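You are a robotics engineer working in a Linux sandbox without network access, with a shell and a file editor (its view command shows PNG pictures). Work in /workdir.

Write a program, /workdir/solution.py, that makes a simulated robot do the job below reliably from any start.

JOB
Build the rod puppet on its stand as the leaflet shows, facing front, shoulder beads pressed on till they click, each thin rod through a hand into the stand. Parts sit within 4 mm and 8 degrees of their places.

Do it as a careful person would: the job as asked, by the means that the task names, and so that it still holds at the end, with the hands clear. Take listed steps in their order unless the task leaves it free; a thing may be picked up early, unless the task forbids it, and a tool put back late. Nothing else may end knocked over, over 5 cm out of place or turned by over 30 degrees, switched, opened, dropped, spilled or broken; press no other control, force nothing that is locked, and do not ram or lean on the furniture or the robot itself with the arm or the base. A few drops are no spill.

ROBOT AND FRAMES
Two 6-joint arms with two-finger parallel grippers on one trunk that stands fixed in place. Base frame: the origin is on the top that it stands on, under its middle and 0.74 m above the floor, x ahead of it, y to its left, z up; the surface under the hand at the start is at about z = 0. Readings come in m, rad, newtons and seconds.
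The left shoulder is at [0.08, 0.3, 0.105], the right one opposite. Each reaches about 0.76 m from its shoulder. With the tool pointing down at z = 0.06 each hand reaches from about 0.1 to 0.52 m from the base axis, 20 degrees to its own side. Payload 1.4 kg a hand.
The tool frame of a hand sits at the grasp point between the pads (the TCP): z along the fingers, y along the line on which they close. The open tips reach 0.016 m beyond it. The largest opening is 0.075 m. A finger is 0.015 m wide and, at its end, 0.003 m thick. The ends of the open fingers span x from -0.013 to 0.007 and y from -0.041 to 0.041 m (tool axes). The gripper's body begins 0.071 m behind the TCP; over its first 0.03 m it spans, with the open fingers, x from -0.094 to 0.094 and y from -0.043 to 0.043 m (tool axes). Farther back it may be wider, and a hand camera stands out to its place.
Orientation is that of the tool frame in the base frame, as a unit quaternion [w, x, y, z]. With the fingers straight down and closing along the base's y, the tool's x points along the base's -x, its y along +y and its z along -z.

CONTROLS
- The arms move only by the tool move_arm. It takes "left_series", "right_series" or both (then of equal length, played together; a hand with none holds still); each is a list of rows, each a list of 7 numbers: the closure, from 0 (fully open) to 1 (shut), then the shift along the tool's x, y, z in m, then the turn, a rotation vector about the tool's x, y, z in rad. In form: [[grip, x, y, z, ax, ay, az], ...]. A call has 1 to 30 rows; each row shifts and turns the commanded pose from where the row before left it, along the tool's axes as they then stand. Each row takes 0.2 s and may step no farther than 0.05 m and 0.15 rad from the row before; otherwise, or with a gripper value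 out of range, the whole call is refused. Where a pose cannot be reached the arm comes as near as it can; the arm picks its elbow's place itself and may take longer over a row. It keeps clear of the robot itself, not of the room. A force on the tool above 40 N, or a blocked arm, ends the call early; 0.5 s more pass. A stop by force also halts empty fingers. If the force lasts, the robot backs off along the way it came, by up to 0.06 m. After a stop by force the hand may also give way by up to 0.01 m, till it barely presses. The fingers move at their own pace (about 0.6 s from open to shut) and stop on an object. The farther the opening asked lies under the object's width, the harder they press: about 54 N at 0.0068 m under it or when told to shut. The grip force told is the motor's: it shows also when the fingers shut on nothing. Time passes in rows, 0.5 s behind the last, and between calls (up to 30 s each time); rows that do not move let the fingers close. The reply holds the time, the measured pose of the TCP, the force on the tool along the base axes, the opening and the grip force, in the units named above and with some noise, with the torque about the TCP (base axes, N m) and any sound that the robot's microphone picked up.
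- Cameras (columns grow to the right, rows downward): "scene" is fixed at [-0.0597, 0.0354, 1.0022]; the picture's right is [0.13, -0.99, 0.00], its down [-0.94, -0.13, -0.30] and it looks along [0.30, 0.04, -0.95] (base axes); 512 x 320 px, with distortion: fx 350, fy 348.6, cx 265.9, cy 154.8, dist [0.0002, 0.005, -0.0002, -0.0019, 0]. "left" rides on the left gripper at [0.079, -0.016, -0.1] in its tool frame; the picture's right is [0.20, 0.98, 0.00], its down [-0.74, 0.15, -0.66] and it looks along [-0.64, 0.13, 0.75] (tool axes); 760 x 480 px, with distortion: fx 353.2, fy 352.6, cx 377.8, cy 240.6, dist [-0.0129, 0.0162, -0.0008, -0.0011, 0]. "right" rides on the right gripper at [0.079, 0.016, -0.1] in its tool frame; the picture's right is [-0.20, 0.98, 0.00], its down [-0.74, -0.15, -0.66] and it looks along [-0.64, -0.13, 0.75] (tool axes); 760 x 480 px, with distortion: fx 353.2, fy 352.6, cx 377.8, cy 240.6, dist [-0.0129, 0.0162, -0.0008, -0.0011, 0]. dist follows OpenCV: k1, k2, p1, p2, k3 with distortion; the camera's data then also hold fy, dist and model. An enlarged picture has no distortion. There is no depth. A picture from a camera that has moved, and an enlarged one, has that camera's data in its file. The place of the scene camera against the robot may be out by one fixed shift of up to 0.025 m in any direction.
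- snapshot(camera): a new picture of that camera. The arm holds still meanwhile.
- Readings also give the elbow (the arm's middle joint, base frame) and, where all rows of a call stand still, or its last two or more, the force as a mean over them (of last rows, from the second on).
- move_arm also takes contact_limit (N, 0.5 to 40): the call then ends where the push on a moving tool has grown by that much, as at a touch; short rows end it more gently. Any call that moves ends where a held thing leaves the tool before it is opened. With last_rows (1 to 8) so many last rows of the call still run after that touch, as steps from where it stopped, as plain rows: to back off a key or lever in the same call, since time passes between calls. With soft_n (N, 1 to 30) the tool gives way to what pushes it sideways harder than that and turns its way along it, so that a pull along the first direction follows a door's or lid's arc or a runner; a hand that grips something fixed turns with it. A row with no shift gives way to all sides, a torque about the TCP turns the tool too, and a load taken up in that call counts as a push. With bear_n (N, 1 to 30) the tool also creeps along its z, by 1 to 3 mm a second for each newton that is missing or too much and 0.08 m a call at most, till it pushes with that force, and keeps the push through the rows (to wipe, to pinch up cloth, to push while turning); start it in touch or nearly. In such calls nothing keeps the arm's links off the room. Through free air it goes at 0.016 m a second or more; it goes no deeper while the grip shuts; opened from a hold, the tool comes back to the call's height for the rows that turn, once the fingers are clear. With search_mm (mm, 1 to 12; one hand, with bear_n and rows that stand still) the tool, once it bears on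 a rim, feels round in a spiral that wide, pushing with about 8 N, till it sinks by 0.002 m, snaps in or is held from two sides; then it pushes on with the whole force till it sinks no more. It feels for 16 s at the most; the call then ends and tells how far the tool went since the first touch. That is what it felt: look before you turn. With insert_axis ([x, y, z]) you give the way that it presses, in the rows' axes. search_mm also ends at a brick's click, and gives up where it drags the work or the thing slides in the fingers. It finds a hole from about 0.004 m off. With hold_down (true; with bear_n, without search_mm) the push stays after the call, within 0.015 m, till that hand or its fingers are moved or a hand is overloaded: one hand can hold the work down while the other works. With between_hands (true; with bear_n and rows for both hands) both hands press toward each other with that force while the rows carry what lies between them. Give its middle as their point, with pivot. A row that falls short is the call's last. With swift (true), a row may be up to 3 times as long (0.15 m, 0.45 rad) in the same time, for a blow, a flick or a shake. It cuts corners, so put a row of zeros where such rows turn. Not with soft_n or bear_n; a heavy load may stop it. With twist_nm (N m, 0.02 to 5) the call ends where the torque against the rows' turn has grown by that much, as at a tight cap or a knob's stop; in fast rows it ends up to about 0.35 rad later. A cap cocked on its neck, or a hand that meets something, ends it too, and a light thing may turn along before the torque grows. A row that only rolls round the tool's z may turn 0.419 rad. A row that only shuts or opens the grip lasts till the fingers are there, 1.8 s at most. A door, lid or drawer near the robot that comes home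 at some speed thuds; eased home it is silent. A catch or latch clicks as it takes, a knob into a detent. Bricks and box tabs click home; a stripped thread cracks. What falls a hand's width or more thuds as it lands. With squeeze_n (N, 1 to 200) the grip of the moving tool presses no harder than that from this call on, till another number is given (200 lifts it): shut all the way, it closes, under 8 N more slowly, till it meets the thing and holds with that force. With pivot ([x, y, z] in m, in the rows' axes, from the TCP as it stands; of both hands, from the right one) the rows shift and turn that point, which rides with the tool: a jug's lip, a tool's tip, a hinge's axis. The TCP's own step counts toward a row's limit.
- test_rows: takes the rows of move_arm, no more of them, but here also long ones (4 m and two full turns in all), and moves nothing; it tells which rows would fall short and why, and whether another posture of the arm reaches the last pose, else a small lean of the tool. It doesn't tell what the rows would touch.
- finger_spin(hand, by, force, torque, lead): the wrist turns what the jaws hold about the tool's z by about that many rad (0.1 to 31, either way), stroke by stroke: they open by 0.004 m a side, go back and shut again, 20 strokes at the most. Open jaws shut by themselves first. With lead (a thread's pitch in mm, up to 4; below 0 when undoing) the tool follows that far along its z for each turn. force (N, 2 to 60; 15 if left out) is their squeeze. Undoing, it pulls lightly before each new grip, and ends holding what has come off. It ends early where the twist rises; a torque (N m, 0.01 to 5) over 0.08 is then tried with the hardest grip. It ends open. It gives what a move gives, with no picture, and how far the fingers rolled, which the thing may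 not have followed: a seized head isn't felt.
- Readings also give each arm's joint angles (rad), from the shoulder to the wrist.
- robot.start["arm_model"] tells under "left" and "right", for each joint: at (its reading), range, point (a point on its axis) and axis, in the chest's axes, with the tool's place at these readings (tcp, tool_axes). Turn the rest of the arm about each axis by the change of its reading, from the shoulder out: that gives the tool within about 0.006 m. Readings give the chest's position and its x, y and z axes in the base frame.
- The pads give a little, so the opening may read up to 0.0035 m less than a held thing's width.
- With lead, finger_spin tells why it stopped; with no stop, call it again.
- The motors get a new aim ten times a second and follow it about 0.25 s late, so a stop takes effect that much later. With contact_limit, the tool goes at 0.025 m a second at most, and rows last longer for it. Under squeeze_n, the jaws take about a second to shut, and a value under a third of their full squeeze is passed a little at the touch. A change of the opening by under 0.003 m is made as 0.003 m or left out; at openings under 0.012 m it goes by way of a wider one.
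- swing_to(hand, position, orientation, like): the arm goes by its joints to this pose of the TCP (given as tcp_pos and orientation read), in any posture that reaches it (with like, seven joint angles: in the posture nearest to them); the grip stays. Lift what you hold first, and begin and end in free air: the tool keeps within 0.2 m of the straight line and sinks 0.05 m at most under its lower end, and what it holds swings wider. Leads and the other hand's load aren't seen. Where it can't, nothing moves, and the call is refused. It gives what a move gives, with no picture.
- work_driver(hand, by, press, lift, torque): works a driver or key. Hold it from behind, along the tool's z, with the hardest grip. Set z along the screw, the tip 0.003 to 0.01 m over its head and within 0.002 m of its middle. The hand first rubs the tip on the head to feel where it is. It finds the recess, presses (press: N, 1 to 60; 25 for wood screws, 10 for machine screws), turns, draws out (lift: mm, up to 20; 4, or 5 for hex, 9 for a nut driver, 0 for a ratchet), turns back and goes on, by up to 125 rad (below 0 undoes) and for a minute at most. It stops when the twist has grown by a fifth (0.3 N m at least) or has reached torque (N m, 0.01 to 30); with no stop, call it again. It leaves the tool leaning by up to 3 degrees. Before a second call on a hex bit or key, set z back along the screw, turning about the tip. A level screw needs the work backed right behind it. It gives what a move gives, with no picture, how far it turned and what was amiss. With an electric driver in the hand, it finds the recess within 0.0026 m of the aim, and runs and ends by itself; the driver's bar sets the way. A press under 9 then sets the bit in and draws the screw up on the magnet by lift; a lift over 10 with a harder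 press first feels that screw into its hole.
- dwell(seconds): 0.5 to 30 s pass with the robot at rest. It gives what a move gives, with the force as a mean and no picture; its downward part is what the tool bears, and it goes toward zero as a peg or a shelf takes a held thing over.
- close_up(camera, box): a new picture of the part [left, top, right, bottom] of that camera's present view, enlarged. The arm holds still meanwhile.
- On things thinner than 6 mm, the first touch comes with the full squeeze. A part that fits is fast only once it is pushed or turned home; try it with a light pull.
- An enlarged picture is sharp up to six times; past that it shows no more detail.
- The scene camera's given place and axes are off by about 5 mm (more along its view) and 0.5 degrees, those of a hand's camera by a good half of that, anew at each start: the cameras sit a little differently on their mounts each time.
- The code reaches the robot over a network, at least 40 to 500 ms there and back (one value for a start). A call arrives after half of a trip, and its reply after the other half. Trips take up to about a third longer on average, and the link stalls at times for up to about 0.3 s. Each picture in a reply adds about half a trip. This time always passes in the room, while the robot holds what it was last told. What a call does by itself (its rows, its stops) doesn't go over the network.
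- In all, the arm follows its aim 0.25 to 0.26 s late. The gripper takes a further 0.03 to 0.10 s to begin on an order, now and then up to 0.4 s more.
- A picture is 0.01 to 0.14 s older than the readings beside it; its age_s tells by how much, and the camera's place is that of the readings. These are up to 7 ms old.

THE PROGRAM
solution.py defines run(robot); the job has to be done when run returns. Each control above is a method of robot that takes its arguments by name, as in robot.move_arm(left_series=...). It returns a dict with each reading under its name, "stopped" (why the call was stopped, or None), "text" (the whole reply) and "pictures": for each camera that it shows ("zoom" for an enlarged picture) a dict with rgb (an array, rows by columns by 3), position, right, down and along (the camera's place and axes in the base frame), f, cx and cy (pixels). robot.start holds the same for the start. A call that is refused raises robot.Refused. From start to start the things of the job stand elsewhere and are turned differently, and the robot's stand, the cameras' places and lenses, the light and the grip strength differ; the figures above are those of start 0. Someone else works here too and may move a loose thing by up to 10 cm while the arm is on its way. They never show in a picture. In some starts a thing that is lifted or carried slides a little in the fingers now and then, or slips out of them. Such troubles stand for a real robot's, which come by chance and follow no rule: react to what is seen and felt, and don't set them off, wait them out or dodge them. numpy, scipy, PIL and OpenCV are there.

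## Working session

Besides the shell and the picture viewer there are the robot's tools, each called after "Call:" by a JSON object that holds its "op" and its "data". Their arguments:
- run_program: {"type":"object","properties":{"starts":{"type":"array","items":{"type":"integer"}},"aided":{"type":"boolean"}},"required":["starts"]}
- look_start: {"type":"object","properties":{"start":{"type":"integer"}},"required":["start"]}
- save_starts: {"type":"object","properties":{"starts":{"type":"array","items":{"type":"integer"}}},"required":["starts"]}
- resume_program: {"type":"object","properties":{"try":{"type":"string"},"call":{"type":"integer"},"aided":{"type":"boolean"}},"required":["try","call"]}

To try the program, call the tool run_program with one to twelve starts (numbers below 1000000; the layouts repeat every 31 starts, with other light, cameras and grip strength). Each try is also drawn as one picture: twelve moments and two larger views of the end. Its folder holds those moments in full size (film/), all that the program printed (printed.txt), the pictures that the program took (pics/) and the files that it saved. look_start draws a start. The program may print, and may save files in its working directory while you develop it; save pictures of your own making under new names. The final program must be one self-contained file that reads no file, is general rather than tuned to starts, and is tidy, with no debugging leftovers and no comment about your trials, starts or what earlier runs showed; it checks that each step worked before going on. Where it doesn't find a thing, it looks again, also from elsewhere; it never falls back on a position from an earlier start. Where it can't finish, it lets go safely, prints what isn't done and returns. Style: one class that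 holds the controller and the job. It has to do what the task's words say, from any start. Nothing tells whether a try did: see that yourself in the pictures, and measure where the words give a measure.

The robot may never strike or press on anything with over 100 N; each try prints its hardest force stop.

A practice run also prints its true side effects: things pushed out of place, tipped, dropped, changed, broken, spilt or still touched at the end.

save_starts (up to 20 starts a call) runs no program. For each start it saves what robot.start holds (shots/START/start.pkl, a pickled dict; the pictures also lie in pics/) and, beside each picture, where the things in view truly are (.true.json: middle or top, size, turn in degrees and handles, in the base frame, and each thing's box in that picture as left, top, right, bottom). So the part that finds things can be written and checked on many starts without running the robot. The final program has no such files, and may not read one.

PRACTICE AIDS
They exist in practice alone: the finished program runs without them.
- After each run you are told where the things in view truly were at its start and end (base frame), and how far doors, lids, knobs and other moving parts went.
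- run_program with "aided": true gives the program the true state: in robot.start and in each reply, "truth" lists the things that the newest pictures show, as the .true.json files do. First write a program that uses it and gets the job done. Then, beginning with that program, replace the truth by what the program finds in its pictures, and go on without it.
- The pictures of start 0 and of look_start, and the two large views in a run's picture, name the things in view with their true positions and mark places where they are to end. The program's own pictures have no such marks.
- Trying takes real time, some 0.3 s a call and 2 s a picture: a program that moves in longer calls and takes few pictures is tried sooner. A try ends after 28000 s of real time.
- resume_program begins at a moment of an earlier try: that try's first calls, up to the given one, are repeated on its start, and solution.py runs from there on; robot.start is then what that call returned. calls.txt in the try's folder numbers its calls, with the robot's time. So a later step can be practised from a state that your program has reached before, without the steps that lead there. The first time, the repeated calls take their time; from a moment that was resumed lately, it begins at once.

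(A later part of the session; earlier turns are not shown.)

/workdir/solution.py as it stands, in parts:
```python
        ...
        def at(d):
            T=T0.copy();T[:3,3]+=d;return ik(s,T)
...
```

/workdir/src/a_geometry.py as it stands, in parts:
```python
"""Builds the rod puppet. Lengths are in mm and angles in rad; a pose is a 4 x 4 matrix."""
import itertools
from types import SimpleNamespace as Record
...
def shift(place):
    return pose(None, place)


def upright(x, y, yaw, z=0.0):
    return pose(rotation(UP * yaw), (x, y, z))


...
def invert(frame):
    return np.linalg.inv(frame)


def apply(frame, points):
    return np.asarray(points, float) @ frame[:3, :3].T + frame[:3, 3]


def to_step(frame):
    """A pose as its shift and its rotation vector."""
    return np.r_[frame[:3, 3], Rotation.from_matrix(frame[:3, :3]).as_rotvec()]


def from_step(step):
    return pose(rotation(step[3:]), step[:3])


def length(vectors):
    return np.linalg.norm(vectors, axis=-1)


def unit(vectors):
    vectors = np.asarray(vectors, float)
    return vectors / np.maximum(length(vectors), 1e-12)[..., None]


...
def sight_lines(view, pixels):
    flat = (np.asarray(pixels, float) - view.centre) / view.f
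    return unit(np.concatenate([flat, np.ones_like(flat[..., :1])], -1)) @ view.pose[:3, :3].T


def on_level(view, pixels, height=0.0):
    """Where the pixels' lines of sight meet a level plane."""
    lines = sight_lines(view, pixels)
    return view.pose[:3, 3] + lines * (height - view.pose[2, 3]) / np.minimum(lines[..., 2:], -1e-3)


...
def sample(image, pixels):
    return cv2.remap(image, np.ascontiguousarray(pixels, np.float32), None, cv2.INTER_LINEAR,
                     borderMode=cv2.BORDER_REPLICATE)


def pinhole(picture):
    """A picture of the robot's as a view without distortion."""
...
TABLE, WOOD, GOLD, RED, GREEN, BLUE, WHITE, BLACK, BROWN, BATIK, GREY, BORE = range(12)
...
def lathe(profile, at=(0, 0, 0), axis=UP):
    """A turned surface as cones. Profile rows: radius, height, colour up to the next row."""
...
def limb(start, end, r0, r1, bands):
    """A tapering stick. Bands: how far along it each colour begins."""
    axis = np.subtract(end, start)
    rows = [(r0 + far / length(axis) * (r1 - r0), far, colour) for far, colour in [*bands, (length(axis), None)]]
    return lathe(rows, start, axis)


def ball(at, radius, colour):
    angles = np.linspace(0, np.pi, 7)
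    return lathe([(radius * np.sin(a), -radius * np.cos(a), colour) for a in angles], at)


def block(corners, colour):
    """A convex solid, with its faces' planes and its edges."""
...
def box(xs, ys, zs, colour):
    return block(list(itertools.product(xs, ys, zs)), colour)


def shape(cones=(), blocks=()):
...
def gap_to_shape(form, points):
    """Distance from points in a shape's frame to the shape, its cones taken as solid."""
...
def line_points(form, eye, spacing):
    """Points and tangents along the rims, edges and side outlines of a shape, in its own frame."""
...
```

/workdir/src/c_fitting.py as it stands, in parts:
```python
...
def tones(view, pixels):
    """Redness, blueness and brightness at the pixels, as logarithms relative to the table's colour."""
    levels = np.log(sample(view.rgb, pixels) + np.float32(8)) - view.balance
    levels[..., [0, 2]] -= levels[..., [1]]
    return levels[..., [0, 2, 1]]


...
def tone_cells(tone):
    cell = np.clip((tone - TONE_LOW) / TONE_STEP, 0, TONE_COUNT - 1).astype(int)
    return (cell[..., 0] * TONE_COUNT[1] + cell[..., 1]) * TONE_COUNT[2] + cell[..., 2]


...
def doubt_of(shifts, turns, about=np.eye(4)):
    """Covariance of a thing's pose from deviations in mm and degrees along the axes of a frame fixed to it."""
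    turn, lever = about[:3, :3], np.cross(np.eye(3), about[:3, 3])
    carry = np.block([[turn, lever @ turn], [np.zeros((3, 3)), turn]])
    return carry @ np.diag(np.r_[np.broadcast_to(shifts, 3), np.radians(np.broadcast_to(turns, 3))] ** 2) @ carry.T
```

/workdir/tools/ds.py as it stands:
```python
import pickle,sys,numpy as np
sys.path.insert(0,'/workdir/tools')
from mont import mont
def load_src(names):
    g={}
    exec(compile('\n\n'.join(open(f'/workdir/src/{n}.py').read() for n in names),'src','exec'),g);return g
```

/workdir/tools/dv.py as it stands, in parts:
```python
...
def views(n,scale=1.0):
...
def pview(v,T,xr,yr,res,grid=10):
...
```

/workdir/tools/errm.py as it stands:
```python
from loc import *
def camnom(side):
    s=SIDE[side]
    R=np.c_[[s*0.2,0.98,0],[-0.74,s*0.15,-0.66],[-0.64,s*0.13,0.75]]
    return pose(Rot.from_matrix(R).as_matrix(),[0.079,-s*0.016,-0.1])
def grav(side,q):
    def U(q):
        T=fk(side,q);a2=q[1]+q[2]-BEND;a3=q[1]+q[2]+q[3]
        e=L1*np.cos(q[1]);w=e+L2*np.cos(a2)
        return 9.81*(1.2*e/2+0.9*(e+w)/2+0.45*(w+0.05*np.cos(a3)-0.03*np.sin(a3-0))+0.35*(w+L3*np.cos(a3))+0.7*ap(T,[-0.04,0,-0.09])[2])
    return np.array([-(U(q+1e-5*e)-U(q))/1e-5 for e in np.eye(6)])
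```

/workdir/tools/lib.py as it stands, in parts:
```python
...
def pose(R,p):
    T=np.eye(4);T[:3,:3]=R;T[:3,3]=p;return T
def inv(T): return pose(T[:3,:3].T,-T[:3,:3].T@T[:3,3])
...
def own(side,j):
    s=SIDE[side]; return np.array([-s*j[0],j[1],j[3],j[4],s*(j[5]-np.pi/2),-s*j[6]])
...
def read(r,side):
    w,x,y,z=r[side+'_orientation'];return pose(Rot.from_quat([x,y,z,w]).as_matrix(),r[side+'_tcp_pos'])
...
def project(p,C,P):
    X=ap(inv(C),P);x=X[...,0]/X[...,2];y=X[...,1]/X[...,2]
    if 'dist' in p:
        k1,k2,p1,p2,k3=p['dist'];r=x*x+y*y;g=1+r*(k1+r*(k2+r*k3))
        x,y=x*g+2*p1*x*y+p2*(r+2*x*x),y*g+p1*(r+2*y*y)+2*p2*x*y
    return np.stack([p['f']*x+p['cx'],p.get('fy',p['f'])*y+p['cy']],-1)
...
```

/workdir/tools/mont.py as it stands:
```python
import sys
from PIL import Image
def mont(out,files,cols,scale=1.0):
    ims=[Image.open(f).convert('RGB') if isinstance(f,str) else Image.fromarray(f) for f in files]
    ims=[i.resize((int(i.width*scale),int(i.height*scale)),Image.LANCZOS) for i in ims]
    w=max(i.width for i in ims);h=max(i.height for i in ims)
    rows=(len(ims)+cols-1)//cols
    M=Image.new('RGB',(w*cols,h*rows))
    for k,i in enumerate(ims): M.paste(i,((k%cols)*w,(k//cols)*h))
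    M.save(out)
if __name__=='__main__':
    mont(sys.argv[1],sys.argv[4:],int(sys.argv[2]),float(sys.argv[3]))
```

View /workdir/tmp/a.png

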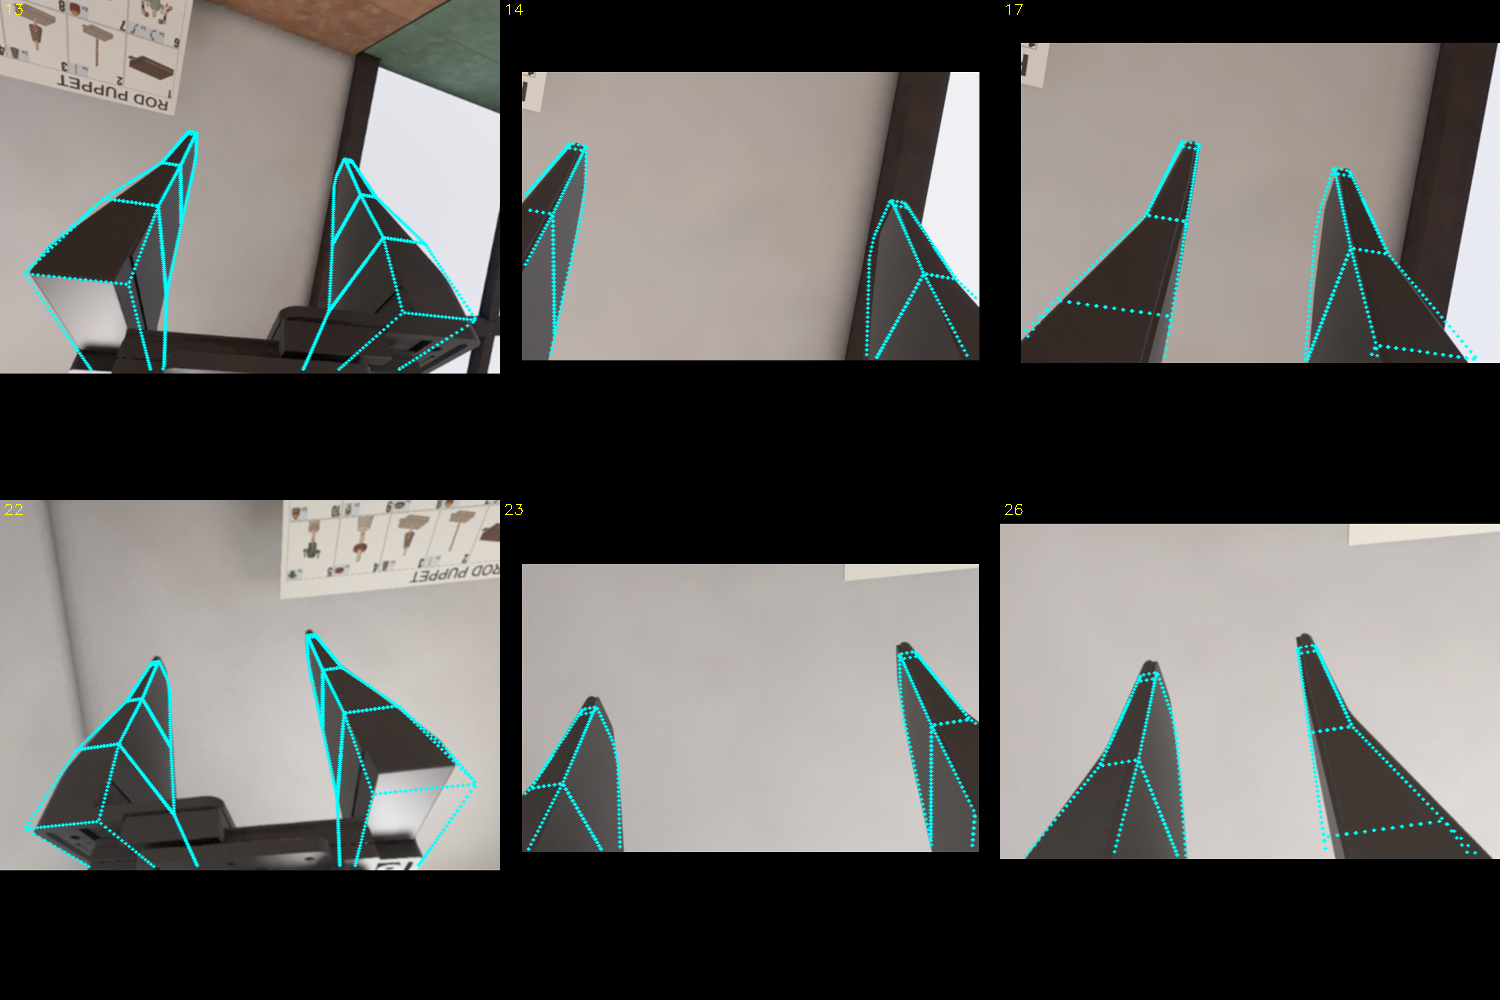

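```bash
cd /workdir && cat > src/d_table.py <<'EOF'
# ---------------------------------------------------------------- the table's grain as a map

MAP_LOW, MAP_SIZE = np.array([-250, -850]), np.array([1150, 1700])


def table_colour(views):
    """The logarithm of the table's colour in one camera: the commonest reddish brown that it sees."""
    pixels = np.concatenate([view.rgb[::6, ::6].reshape(-1, 3) for view in views]).astype(float) + 8
    redness = np.log(pixels[:, 0] / pixels[:, 1])
    reddish = np.percentile(redness, 92)
    return np.log(np.median(pixels[np.abs(redness - reddish + 0.04) < 0.09], 0)).astype(np.float32)


def pixel_grid(view, step):
    return np.stack(np.meshgrid(*(np.arange(step / 2 - 0.5, size, step) for size in view.size)), -1)


def likeness(view, pixels, colour):
    return LIKENESS[colour, tone_cells(tones(view, pixels))]


def table_grain(view, steepness):
    """The grain of the bare table in a view, seen from straight above at one cell to the mm, and where it is valid."""
    grid = pixel_grid(view, 4)
    tone, lines = tones(view, grid), sight_lines(view, grid)
    bare = (np.abs(tone[..., :2]) < 0.14).all(-1) & (np.abs(tone[..., 2] + 0.3) < 0.9) & (lines[..., 2] < -steepness)
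    bare = ndimage.median_filter(bare, 3)
    if bare.sum() < 50:
        return None
    cells = np.clip(on_level(view, grid[bare])[:, :2] - MAP_LOW, 0, MAP_SIZE).astype(int)
    low, size = cells.min(0), np.ptp(cells, axis=0)
    if size.min() < 40:
        return None
    lens = np.array([[view.f, 0, view.centre[0]], [0, view.f, view.centre[1]], [0, 0, 1]])
    warp = lens @ invert(view.pose)[:3] @ np.c_[[0, 1, 0, 0], [1, 0, 0, 0], [*(low + MAP_LOW), 0, 1]]
    level, valid = (cv2.warpPerspective(image, warp, tuple(size[::-1].tolist()), flags=cv2.WARP_INVERSE_MAP | cv2.INTER_LINEAR)
                    for image in (np.log(view.rgb[..., 1] + np.float32(8)), cv2.resize(bare.astype(np.float32), view.size)))
    valid = (valid > 0.8).astype(np.float32)
    fine, coarse = (cv2.GaussianBlur(level * valid, (0, 0), s) / (cv2.GaussianBlur(valid, (0, 0), s) + 1e-6) for s in (0.8, 5))
    return Record(grain=np.clip(fine - coarse, -0.08, 0.08) * valid, valid=valid > 0, low=low,
                  window=tuple(slice(a, a + n) for a, n in zip(low, size)))


def extend_map(chart, view, steepness):
    seen = table_grain(view, steepness)
    if seen:
        np.copyto(chart[seen.window], seen.grain, where=chart[seen.window] == 0)


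def match_grain(view, chart, reach, half=16):
    """Pixels of the view and the places on the map whose grain they show."""
    seen, pixels, places = table_grain(view, 0.36), [], []
    if not seen:
        return np.zeros((0, 2)), np.zeros((0, 3))
    whole = cv2.blur((seen.valid & (chart[seen.window] != 0)).astype(np.float32), (2 * half + 1,) * 2,
                     borderType=cv2.BORDER_CONSTANT) > 0.98
    cells = np.unique((on_level(view, pixel_grid(view, 36 if reach > 10 else 22)).reshape(-1, 3)[:, :2] - MAP_LOW) // 14, axis=0)
    cells = 14 * cells.astype(int)
    wide = half + reach
    cells = cells[np.all((cells >= np.maximum(seen.low, wide)) & (cells < np.minimum(seen.low + whole.shape, MAP_SIZE - wide)), 1)]
    for cell in cells[whole[tuple((cells - seen.low).T)]]:
        (i, j), (k, m) = cell, cell - seen.low
        scores = cv2.matchTemplate(chart[i - wide:i + wide + 1, j - wide:j + wide + 1],
                                   seen.grain[k - half:k + half + 1, m - half:m + half + 1], cv2.TM_CCOEFF_NORMED)
        a, b = np.unravel_index(scores.argmax(), scores.shape)
        top = scores[max(a - 1, 0):a + 2, max(b - 1, 0):b + 2]
        if top.shape != (3, 3) or top[1, 1] < 0.55:
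            continue
        mixed = (top[0, 2] + top[2, 0] - top[0, 0] - top[2, 2]) / 4
        bend = np.array([[2 * top[1, 1] - top[0, 1] - top[2, 1], mixed], [mixed, 2 * top[1, 1] - top[1, 0] - top[1, 2]]])
        if np.linalg.eigvalsh(bend)[0] > 0.01:
            between = np.linalg.solve(bend, [top[2, 1] - top[0, 1], top[1, 2] - top[1, 0]]) / 2
            pixels.append(project(view, [*(cell + MAP_LOW), 0]))
            places.append([*(cell + MAP_LOW + (a, b) - reach + between), 0])
    return np.reshape(pixels, (-1, 2)), np.reshape(places, (-1, 3))


def solve_view(view, prior, spread):
    """Sets a view's pose, and its doubt, from its matches with the map. Gives the matches' errors in pixels."""
    def errors(step):
        view.pose = prior @ from_step(step)
        return (project(view, view.places) - view.pixels).ravel()

    step, belief = to_step(invert(prior) @ view.pose), np.linalg.inv(doubt_of(spread, 0.3 * spread))
    for width in (8, 3, 1.2, 0.7, 0.7):
        gaps = errors(step)
        slopes = np.array([errors(step + 1e-5 * unit_step) - gaps for unit_step in np.eye(6)]) / 1e-5
        weighted = slopes * np.repeat(1 / (1 + (length(gaps.reshape(-1, 2)) / width) ** 2) ** 2, 2) / 0.4 ** 2
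        view.doubt = np.linalg.inv(belief + weighted @ slopes.T)
        step = step - view.doubt @ (belief @ step + weighted @ gaps)
    return errors(step).reshape(-1, 2)


def locate_view(view, chart, reaches):
    """Corrects the pose of a hand camera's view by the table's grain. Tells whether that worked."""
    prior = view.pose
    for reach in reaches:
        view.pixels, view.places = match_grain(view, chart, reach)
        if len(view.pixels) >= 8:
            flat = on_level(view, view.pixels)[:, :2]
            agreed = cv2.findHomography(flat, view.places[:, :2], cv2.RANSAC, 0.7 + reach / 25)[1][:, 0] > 0
            view.pixels, view.places = view.pixels[agreed], view.places[agreed]
        if len(view.pixels) >= 8 and reach > 10:
            start = view.pose
            def errors(step):
                view.pose = start @ from_step(step)
                return np.r_[(project(view, view.places) - view.pixels).ravel(), step[:3] / 10]
            errors(least_squares(errors, np.zeros(6)).x)
        if len(view.pixels) < 8 or (length(solve_view(view, prior, reaches[0] / 5)) < 0.8 + reach / 25).sum() < 8:
            view.pose = prior
            return False
    return True
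EOF
cat > src/f_arm.py <<'EOF'
# ---------------------------------------------------------------- the arms

# Joints, as counted here: azimuth, shoulder, elbow, wrist pitch, wrist yaw, roll.
SIDES = {"left": 1, "right": -1}
JOINT_LOW = np.array([-2.5, -1.53, 0.45, -1.53, -1.53, -2.05])
JOINT_HIGH = np.array([2.5, 2.05, 3.0, 1.53, 1.53, 2.05])
UPPER_ARM, FOREARM, FOREARM_BEND, WRIST = 264.0, 252.24, 0.24017, 74.3
WRIST_TO_TOOL = np.array([44.0, 0.0, 166.0])
WIDEST = 75.0
FINGERTIP = np.array([6.5, 1.5, 16.0])
# Sections through a finger: z, least x, thickness. Its edge on the camera's side is at x = 7.5.
FINGER = np.array([(16, -6, 3.4), (-10, -28, 7.2), (-17, -35, 8.5), (-41, -62, 18), (-56, -95, 24), (-68, -95, 24)])


def arm_base(side):
    return np.array([60.0, 300.0 * SIDES[side], 105.0])


def joint_turn(angles, axis, then=(0, 0, 0)):
    """Poses that turn by the angles about x, y or z and then step along the turned axes."""
    frames = np.tile(np.eye(4), (*np.shape(angles), 1, 1))
    i, j = (axis + 1) % 3, (axis + 2) % 3
    frames[..., i, i] = frames[..., j, j] = np.cos(angles)
    frames[..., j, i], frames[..., i, j] = np.sin(angles), -np.sin(angles)
    frames[..., :3, 3] = frames[..., :3, :3] @ np.asarray(then, float)
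    return frames


def link_frames(side, joints):
    """Frames at the elbow, at the forearm's end, at the wrist's middle and at the tool."""
    q = np.moveaxis(joints, -1, 0)
    elbow = shift(arm_base(side)) @ joint_turn(q[0], 2, (20, 0, 0)) @ joint_turn(q[1], 1, UPPER_ARM * UP)
    forearm = elbow @ joint_turn(q[2] - FOREARM_BEND, 1, FOREARM * UP)
    wrist = forearm @ joint_turn(q[3] + FOREARM_BEND, 1, WRIST * UP)
    return elbow, forearm, wrist, wrist @ joint_turn(-q[4], 0) @ joint_turn(q[5], 2, WRIST_TO_TOOL)


def solve_joints(side, tools):
    """The joint angles for tool poses; not a number where they are out of reach."""
    wrist = tools[..., :3, 3] - tools[..., :3, :3] @ WRIST_TO_TOOL - arm_base(side)
    azimuth = np.arctan2(wrist[..., 1], wrist[..., 0])
    turn = joint_turn(-azimuth, 2) @ tools
    slant = np.arctan2(turn[..., 0, 2], turn[..., 2, 2]) % (2 * np.pi)
    out, up = length(wrist[..., :2]) - 20 - WRIST * np.sin(slant), wrist[..., 2] - WRIST * np.cos(slant)
    with np.errstate(invalid="ignore"):
        bend = np.arccos((out ** 2 + up ** 2 - UPPER_ARM ** 2 - FOREARM ** 2) / (2 * UPPER_ARM * FOREARM))
    shoulder = np.arctan2(out, up) - np.arctan2(FOREARM * np.sin(bend), UPPER_ARM + FOREARM * np.cos(bend))
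    return np.stack([azimuth, shoulder, bend + FOREARM_BEND, slant - shoulder - bend - FOREARM_BEND,
                     np.arcsin(np.clip(turn[..., 1, 2], -1, 1)), np.arctan2(turn[..., 1, 0], turn[..., 1, 1])], -1)


def joint_room(joints):
    """How far the tightest joint is from its limit."""
    return np.nan_to_num(np.minimum(joints - JOINT_LOW, JOINT_HIGH - joints), nan=-1).min(-1)


def tool_at(arm, joints):
    """Where the tool truly is, on the table's map, when the joints read so."""
    return arm.footing @ link_frames(arm.side, joints + arm.offsets)[3]


def joints_for(arm, tools):
    return solve_joints(arm.side, invert(arm.footing) @ tools) - arm.offsets


def calibrate(arm):
    """Fits an arm's footing, joint offsets and camera mount to its located views. Gives the weighted errors."""
    spread = np.r_[15, 15, 4, np.full(3, 0.02), np.full(6, 0.05), np.full(3, arm.mount_spread), np.full(3, 0.006)]
    joints, unseen, weights = (np.array(column) for column in zip(*(
        (s.joints, invert(s.pose), np.linalg.cholesky(np.linalg.inv(s.doubt + doubt_of(0.4, 0.12))).T) for s in arm.sightings)))

    def errors(values):
        arm.calibration, actual, foot = values, values * spread, shift(arm_base(arm.side) * [1, 1, 0])
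        arm.footing = foot @ from_step(actual[:6]) @ invert(foot)
        arm.offsets, arm.mount = actual[6:12], arm.given_mount @ from_step(actual[12:])
        gaps = unseen @ tool_at(arm, joints) @ arm.mount
        gaps = np.c_[gaps[:, :3, 3], Rotation.from_matrix(gaps[:, :3, :3]).as_rotvec()]
        return np.r_[(weights @ gaps[..., None]).ravel(), values]

    return errors(least_squares(errors, arm.calibration, loss="soft_l1", f_scale=2, ftol=1e-4).x)


def find_fingertips(views, mount, opening):
    """The camera's mount, shifted so that the open fingers' tips lie where its views show them, or None."""
    view = Record(**{**vars(views[0]), "pose": mount})
    tips = np.array([(FINGERTIP + [0, opening / 2, 0]) * [1, side, 1] for side in (-1, 1)])
    found = []
    for tip in tips:
        ahead = unit(project(view, tip) - project(view, tip - 10 * UP))
        steps = np.arange(-40, 40, 0.25)
        grid = project(view, tip) + steps[:, None, None] * ahead + steps[:, None] * ahead[::-1] * [1, -1]
        redness = np.percentile([sample(v.rgb, grid).astype(float) @ [1, 0, -1] for v in views], 75, axis=0)
        blobs = ndimage.label(redness < (np.percentile(redness[:40], 8) + np.median(redness[-100:])) / 2)[0]
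        rows, columns = np.nonzero(blobs == 1 + np.bincount(blobs[0], minlength=2)[1:].argmax())
        if not len(rows):
            return None
        found.append(grid[rows.max(), int(round(columns[rows > rows.max() - 10].mean()))])

    def errors(offset):
        view.pose = shift(offset) @ mount
        return (project(view, tips) - found).ravel()

    result = least_squares(errors, np.zeros(3))
    return shift(result.x) @ mount if np.abs(result.fun).max() < 2.5 and length(result.x) < 14 else None
EOF
cat > tmp/t1.py <<'EOF'
import sys;sys.path.insert(0,'/workdir/tools')
from ds import *
import time
globals().update({k:v for k,v in load_src(['a_geometry','b_parts','c_fitting','d_table','f_arm']).items() if k[:2]!='__'})
import lib
np.set_printoptions(precision=2,suppress=True,linewidth=160)
for st in(0,8,13):
    D=pickle.load(open(f'runs/005_start{st}/data.pkl','rb'))
    V=[pinhole(d[2]) for d in D]
    for cam in('scene','left','right'):
        vs=[v for v,d in zip(V,D) if d[1]==cam];b=table_colour(vs[:10])
        for v in vs: v.balance=b
    chart=np.zeros(MAP_SIZE,np.float32)
    for v,d in zip(V,D):
        if d[0]=='map' and 'dist' not in d[2]: extend_map(chart,v,0.3)
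    for side in SIDES:
        arm=Record(side=side,footing=np.eye(4),offsets=np.zeros(6),calibration=np.zeros(18),sightings=[],mount_spread=4);E=[];t0=time.time();fail=0
        for v,d in zip(V,D):
            if d[1]!=side or 'dist' not in d[2] or d[0]=='start': continue
            v.joints=lib.own(side,d[3][side+'_joint angles'])
            if not hasattr(arm,'mount'):
                T=lib.read(d[3],side);T[:3,3]*=1000;arm.mount=arm.given_mount=invert(T)@v.pose
            T=lib.read(d[3],side);T[:3,3]*=1000;v.joints=solve_joints(side,v.pose@invert(arm.given_mount))
            v.pose=p=tool_at(arm,v.joints)@arm.mount
            if locate_view(v,chart,(70,10,3) if len(arm.sightings)<6 else (5,)):
                E.append(to_step(arm.mount@invert(p)@v.pose@invert(arm.mount)));arm.sightings.append(v);calibrate(arm)
            else: fail+=1
        E=np.array(E)*[1,1,1,57,57,57]
        print(st,side,len(E),fail,'pred rms',np.sqrt((E[6:]**2).mean(0)),'t',round(time.time()-t0,1),'mount',(arm.mount-arm.given_mount)[:3,3],'tool in cam',invert(arm.mount)[:3,3])
        for a in(0,8,16):
            m=find_fingertips(arm.sightings[a:a+8],arm.given_mount,75.2);print('    tips',None if m is None else to_step(arm.mount@invert(m))[:3],end='')
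        print()
EOF
python tmp/t1.py
```

```text
0 left 28 1 pred rms [1.3  1.1  0.87 0.16 0.22 0.2 ] t 3.0 mount [ 1.39  1.53 -1.5 ] tool in cam [ -3.45  -6.39 129.89]
    tips [-0.91  1.05 -0.84]    tips [-0.76  1.04 -0.77]    tips [-0.8   1.08 -0.96]
0 right 30 0 pred rms [0.64 1.05 0.73 0.12 0.17 0.13] t 3.2 mount [-1.05 -3.12 -2.1 ] tool in cam [  3.82  -9.51 128.8 ]
    tips [-0.87 -0.22 -0.17]    tips [-0.97 -0.27 -0.27]    tips [-0.87 -0.22 -0.33]
8 left 29 0 pred rms [0.7  0.41 0.65 0.17 0.15 0.14] t 3.4 mount [ 0.8  -3.75 -4.49] tool in cam [  3.08  -7.74 131.7 ]
    tips [-2.97  0.91  0.52]    tips [-2.97  0.98  0.28]    tips [-2.99  0.97  0.39]
8 right 30 0 pred rms [0.75 0.47 0.56 0.2  0.12 0.11] t 3.3 mount [ 5.01 -1.12 -2.21] tool in cam [  2.68  -2.45 133.92]
    tips [-1.65 -0.23 -0.47]    tips [-1.78 -0.19 -0.23]    tips [-1.85 -0.28 -0.14]
13 left 29 0 pred rms [0.65 0.67 0.48 0.12 0.14 0.2 ] t 3.2 mount [ 1.24  0.81 -1.25] tool in cam [ -3.17  -5.86 130.41]
    tips [-1.54  1.68 -0.77]    tips [-1.37  1.61 -1.31]    tips [-1.46  1.67 -1.02]
13 right 30 0 pred rms [0.3  0.68 0.49 0.19 0.09 0.12] t 3.4 mount [ 4.9   1.23 -4.26] tool in cam [  1.08  -5.06 134.47]
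    tips [-1.96 -1.29 -0.12]    tips [-2.31 -1.36  0.14]    tips [-2.19 -1.31 -0.1 ]
```

```bash
cd /workdir && cat > src/g_planning.py <<'EOF'
# ---------------------------------------------------------------- keeping clear

def beads_along(start, end, radius, count):
    return [(*place, radius) for place in np.linspace(start, end, count)]


# Balls (x, y, z, radius) that cover the links, in the frames that link_frames gives.
LINK_BALLS = [np.array(balls) for balls in (
    beads_along((0, 0, -150), (0, 0, -50), 45, 3) + [(0, 0, 0, 55)],
    beads_along((-45, 0, -215), (-8, 0, -50), 48, 4) + [(0, 0, 0, 48)],
    [(-15, 0, -35, 45), (-25, 0, 0, 48)],
    [ball for y in (-35, -12, 12, 35) for ball in beads_along((-84, y, -78), (-6, y, -78), 18, 4)]
    + beads_along((-44, 0, -115), (-44, 0, -185), 36, 3) + [(-84, 0, -102, 20)] + beads_along((0, 0, -124), (64, 0, -118), 15, 4))]


def finger_balls():
    balls = []
    for z in (14, 10, 5, -1, -8, -16, -25, -35, -46, -58):
        least, thickness = (np.interp(-z, -FINGER[:, 0], column) for column in FINGER.T[1:])
        radius = thickness / 2
        balls += beads_along((least + radius, radius, z), (7.5 - radius, radius, z), radius, 4 if z > 0 else 6)
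    return np.array(balls)


FINGER_BALLS = finger_balls()


def hand_balls(side, opening):
    finger = FINGER_BALLS + [0, opening / 2, 0, 0]
    return np.r_[finger, finger * [1, -1, 1, 1], LINK_BALLS[3], [(87, -17 * SIDES[side], -114, 23)]]


def thing_balls(thing):
    points = line_points(thing.shape, np.array([500.0, 0, 0]), 9)[0]
    return points[np.unique(points // 7, axis=0, return_index=True)[1]]


@functools.lru_cache(64)
def hand_shape(side, opening):
    fingers = [block([(x, way * (opening / 2 + y), z) for z, least, thick in FINGER[first:last] for x in (least, 7.5)
                      for y in (0, thick)], GREY) for way in (-1, 1) for first, last in ((0, 3), (2, 4), (3, 6))]
    camera = -17 * SIDES[side]
    return shape(lathe([(29, -90, GREY), (29, -200, GREY), (0, -200)], (-44, 0, 0))
                 + limb((-16, 0, -125), (85, camera, -120), 9, 9, [(0, GREY)]),
                 [*fingers, box((-96, 7), (-48, 48), (-90, -61), GREY), box((-95, -72), (-20, 20), (-111, -90), GREY),
                  box((76, 100), (camera - 13, camera + 13), (-127, -109), GREY)])


LINK_SHAPES = [shape([cone for *at, radius in balls for cone in ball(at, radius - 4, GREY)]) for balls in LINK_BALLS[:3]]
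TURRET = shape(lathe([(58, 0, GREY), (45, 20, GREY), (58, 110, GREY), (40, 160, GREY), (0, 160)]))
MAST = shape(lathe([(58, 0, GREY), (58, 15, GREY), (35, 60, GREY), (35, 1000)]))


def arm_things(arm, joints, opening):
    """An arm as things that hide, or stand in the way of, others. The last is its hand."""
    frames = link_frames(arm.side, joints + arm.offsets)
    return [Record(shape=form, pose=arm.footing @ frame)
            for form, frame in zip([*LINK_SHAPES, hand_shape(arm.side, round(opening))], frames)]


def clearance(centres, radii, things, enough):
    """For each row of balls, the least gap to the things and to the table, counted up to what is enough."""
    gaps = np.minimum((centres[..., 2] - radii).min(1), enough)
    for thing in things:
        squares = ((centres - apply(thing.pose, thing.shape.middle)) ** 2).sum(2)
        rows, columns = np.nonzero(squares < (thing.shape.radius + radii + enough) ** 2)
        if len(rows):
            found = gap_to_shape(thing.shape, apply(invert(thing.pose), centres[rows, columns]))
            np.minimum.at(gaps, rows, found - radii[columns])
    return gaps


def arm_clearance(arm, joints, opening, things, enough, load=()):
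    """The least gap of an arm, and of its load's points (tool frame), in each posture."""
    groups = [*LINK_BALLS[:3], np.r_[hand_balls(arm.side, opening), np.c_[np.reshape(load, (-1, 3)), np.ones(len(load))]]]
    frames = arm.footing @ np.array(link_frames(arm.side, joints + arm.offsets))
    centres = np.concatenate([balls[:, :3] @ frame[:, :3, :3].transpose(0, 2, 1) + frame[:, None, :3, 3]
                              for balls, frame in zip(groups, frames)], 1)
    return clearance(centres, np.concatenate(groups)[:, 3], things, enough)


JOINT_LEVER = np.array([400, 400, 350, 250, 200, 130])


def between(start, end, stride):
    """Postures from just after the start to the end, such that no point moves much more than a stride."""
    count = int(np.ceil(max(length((end - start) * JOINT_LEVER) / stride, 1)))
    return np.linspace(start, end, count + 1)[1:]


def find_way(start, goal, gap_of, wanted=28):
    """Postures that lead from start to goal with a good gap to everything, or None."""
    ends = np.array([start, goal])
    end_gaps = gap_of(ends, wanted)

    def free_steps(a, b):
        path = between(a, b, 12)
        needed = (end_gaps - 3 + 0.12 * length((path[:, None] - ends) * JOINT_LEVER)).min(1)
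        blocked = np.flatnonzero(gap_of(path, wanted) < np.minimum(needed, wanted - 3))
        return (path[:max(blocked[0] - 1, 0)], False) if len(blocked) else (path, True)

    def grow(tree, towards):
        branch = min(tree, key=lambda branch: length((branch[-1] - towards) * JOINT_LEVER))
        steps, arrived = free_steps(branch[-1], towards)
        if len(steps):
            tree.append([*branch, steps[-1]])
        return len(steps), arrived

    if free_steps(start, goal)[1]:
        return [goal]
    chance, trees, ways = np.random.default_rng(0), ([[start]], [[goal]]), []
    for turn in range(600):
        near = ends[turn % 2] + chance.random() ** 2 * (ends[1 - turn % 2] - ends[turn % 2])
        near = near + (chance.normal(size=6) * 70 - [0, 90, 30, 0, 0, 0]) / JOINT_LEVER * chance.uniform(0.3, 1 + turn / 200)
        if grow(trees[turn % 2], np.clip(near, JOINT_LOW + 0.06, JOINT_HIGH - 0.06))[0]:
            if grow(trees[1 - turn % 2], trees[turn % 2][-1][-1])[1]:
                ways.append(trees[0][-1] + trees[1][-1][-2::-1])
        if len(ways) >= 3:
            break
    if not ways:
        return None
    way = min(ways, key=lambda way: length(np.diff(way, axis=0) * JOINT_LEVER).sum())
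    short = [start]
    while len(way) > 1:
        way = way[next(k for k in range(len(way) - 1, 0, -1) if k == 1 or free_steps(way[0], way[k])[1]):]
        short.append(way[0])
    return short[1:]
EOF
sed -i 's/^import itertools/import functools\nimport itertools/' src/a_geometry.py
cat > tools/ga.py <<'EOF'
from ds import *
import glob,os,time
G=load_src([os.path.basename(f)[:-3] for f in sorted(glob.glob('/workdir/src/*.py'))]);globals().update({k:v for k,v in G.items() if k[:2]!='__'})
np.set_printoptions(precision=2,suppress=True,linewidth=160)
EOF
cat > tmp/t2.py <<'EOF'
import sys;sys.path.insert(0,'/workdir/tools')
from ga import *
import errm
M=errm.camnom('left');M[:3,3]*=1000
rng=np.random.default_rng(0)
q=rng.uniform([-1.0,-0.55,0.7,0.6,-1.2,-1.95],[0.3,0.3,2.2,1.45,1.2,1.95],(150000,6)).round(1);q[:,3]=np.minimum(q[:,3],1.45)
T=link_frames('left',q)[3];B=hand_balls('left',75)[::3];B=np.r_[B,hand_balls('left',75)[-1:]];C=B[:,:3]@T[:,:3,:3].transpose(0,2,1)+T[:,None,:3,3]
ok=((C[...,2]-B[:,3]).min(1)>235)&((length(C[...,:2]-[60,300])+B[:,3]).max(1)<330)&((C[...,1]+B[:,3]).max(1)<385)&((C[...,1]-B[:,3]).min(1)>40)&(C[...,0].min(1)>40)
q=q[ok];cam=T[ok]@M;d=cam[:,:3,:3]@unit([0,-0.35,1]);print(len(q),np.percentile(d[:,2],[1,5,20,50]))
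aim=cam[:,:3,3]-d*(cam[:,2,3]/d[:,2])[:,None];good=d[:,2]<-0.75
print(good.sum(),np.percentile(aim[good],[0,5,50,95,100],axis=0))
for tg in((150,480),(350,480),(430,250),(370,20),(170,80),(200,280)):
    i=np.argmin(length(aim[:,:2]-tg)+400*d[:,2]-0.3*cam[:,2,3]+1e4*~good);print(tg,q[i].tolist(),aim[i,:2],cam[i,:3,3],d[i,2])
for s in range(15):
    r=pickle.load(open(f'shots/{s}/start.pkl','rb'))
    if abs(r['left_tcp_pos'][2]-.12)>.02 or abs(r['right_tcp_pos'][2]-.12)>.02: print(s,r['left_tcp_pos'],r['left_joint angles'],r['right_tcp_pos'],r['right_joint angles'])
print({k:v for k,v in r.items() if k not in('pictures','arm_model','text')}.keys())
# wall
for s,lf,pts in((7,(621,-26),[((1862,545),-740),((1935,598),-740),((1870,398),0),((1800,320),0),((1500,462),0),((1540,548),0)]),(1,None,[])):
    if not pts: continue
    v=pinhole(pickle.load(open(f'shots/{s}/start.pkl','rb'))['pictures']['scene'])
    for (u,w),z in pts: print(apply(invert(upright(347,18,np.radians(171))),on_level(v,[(u-1458)/.95,(w-304)/.95],z)))
EOF
python tmp/t2.py
```

```text
19323 [-0.79 -0.58 -0.31 -0.01]
276 [[ 116.1  -312.75   -0.  ]
 [ 243.17 -181.81   -0.  ]
 [ 446.58   50.01    0.  ]
 [ 593.73  350.22    0.  ]
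 [ 678.92  542.5     0.  ]]
(150, 480) [-0.4, -0.3, 1.7, 1.4, 0.5, 1.8] [451.25 340.71] [307.32 347.38 393.29] -0.9389695824431835
(350, 480) [-0.1, -0.5, 1.7, 1.4, 0.3, -1.8] [432.2  454.45] [275.58 186.45 356.71] -0.7543722127177777
(430, 250) [-0.0, -0.5, 1.7, 1.4, -0.3, -1.9] [415.49 188.52] [260.95 174.24 420.15] -0.9380479577823555
(370, 20) [-0.4, -0.3, 1.5, 1.4, -0.4, -1.7] [386.08  -5.58] [210.84  88.41 442.51] -0.912136885980003
(170, 80) [-0.7, -0.4, 1.7, 1.4, -0.3, -1.6] [253.32  -2.61] [123.61  67.93 388.43] -0.9347453369631588
(200, 280) [-0.0, -0.5, 1.7, 1.4, -0.3, -1.9] [415.49 188.52] [260.95 174.24 420.15] -0.9380479577823555
dict_keys(['stopped', 't', 'left_tcp_pos', 'left_orientation', 'left_contact_force', 'left_ft_torque', 'left_opening', 'left_gripper_force', 'left_joint angles', 'left_elbow', 'right_tcp_pos', 'right_orientation', 'right_contact_force', 'right_ft_torque', 'right_opening', 'right_gripper_force', 'right_joint angles', 'right_elbow', 'chest position', 'chest axes'])
[ 715.53  435.88 -740.  ]
[1110.18  475.34 -740.  ]
[316.22 614.1    0.  ]
[-97.6 710.5   0. ]
[-447.29 -485.65    0.  ]
[-110.51 -566.77    0.  ]
```

```bash
cd /workdir && cat > tmp/t3.py <<'EOF'
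import sys;sys.path.insert(0,'/workdir/tools')
from dv import *
ims=[]
for s,x,y,yaw in((7,347,18,171),(3,382,124,171),(9,334,-143,216),(1,347,-194,171),(14,347,18,171),(5,334,-43,216)):
    r=pickle.load(open(f'shots/{s}/start.pkl','rb'));v=pinhole(r['pictures']['scene']);print(s,r['left_tcp_pos'],r['left_joint angles'],r['right_tcp_pos'])
    T=upright(x,y,np.radians(yaw+90));ims.append(pview(v,T,(-800,850),(-600,600),2.5,100))
mont('tmp/a.png',ims,3)
EOF
python tmp/t3.py
```

```text
7 [0.3974, 0.2948, 0.1187] [0.009, 0.431, 0.0, 1.325, 1.388, 1.56, 0.012] [0.398, -0.2946, 0.1255]
3 [0.3967, 0.2942, 0.1176] [0.009, 0.429, 0.0, 1.332, 1.384, 1.559, 0.016] [0.3986, -0.294, 0.1249]
9 [0.3063, 0.294, 0.128] [0.012, 0.068, 0.0, 1.744, 1.33, 1.557, 0.016] [0.397, -0.2945, 0.131]
1 [0.397, 0.294, 0.1181] [0.01, 0.433, 0.0, 1.326, 1.389, 1.56, 0.016] [0.1643, -0.5405, 0.1229]
14 [0.3978, 0.2938, 0.1175] [0.01, 0.431, 0.0, 1.328, 1.384, 1.56, 0.012] [0.3982, -0.2943, 0.1249]
5 [0.3068, 0.2943, 0.1306] [0.01, 0.068, 0.0, 1.731, 1.339, 1.557, 0.017] [0.3975, -0.2942, 0.1256]
```

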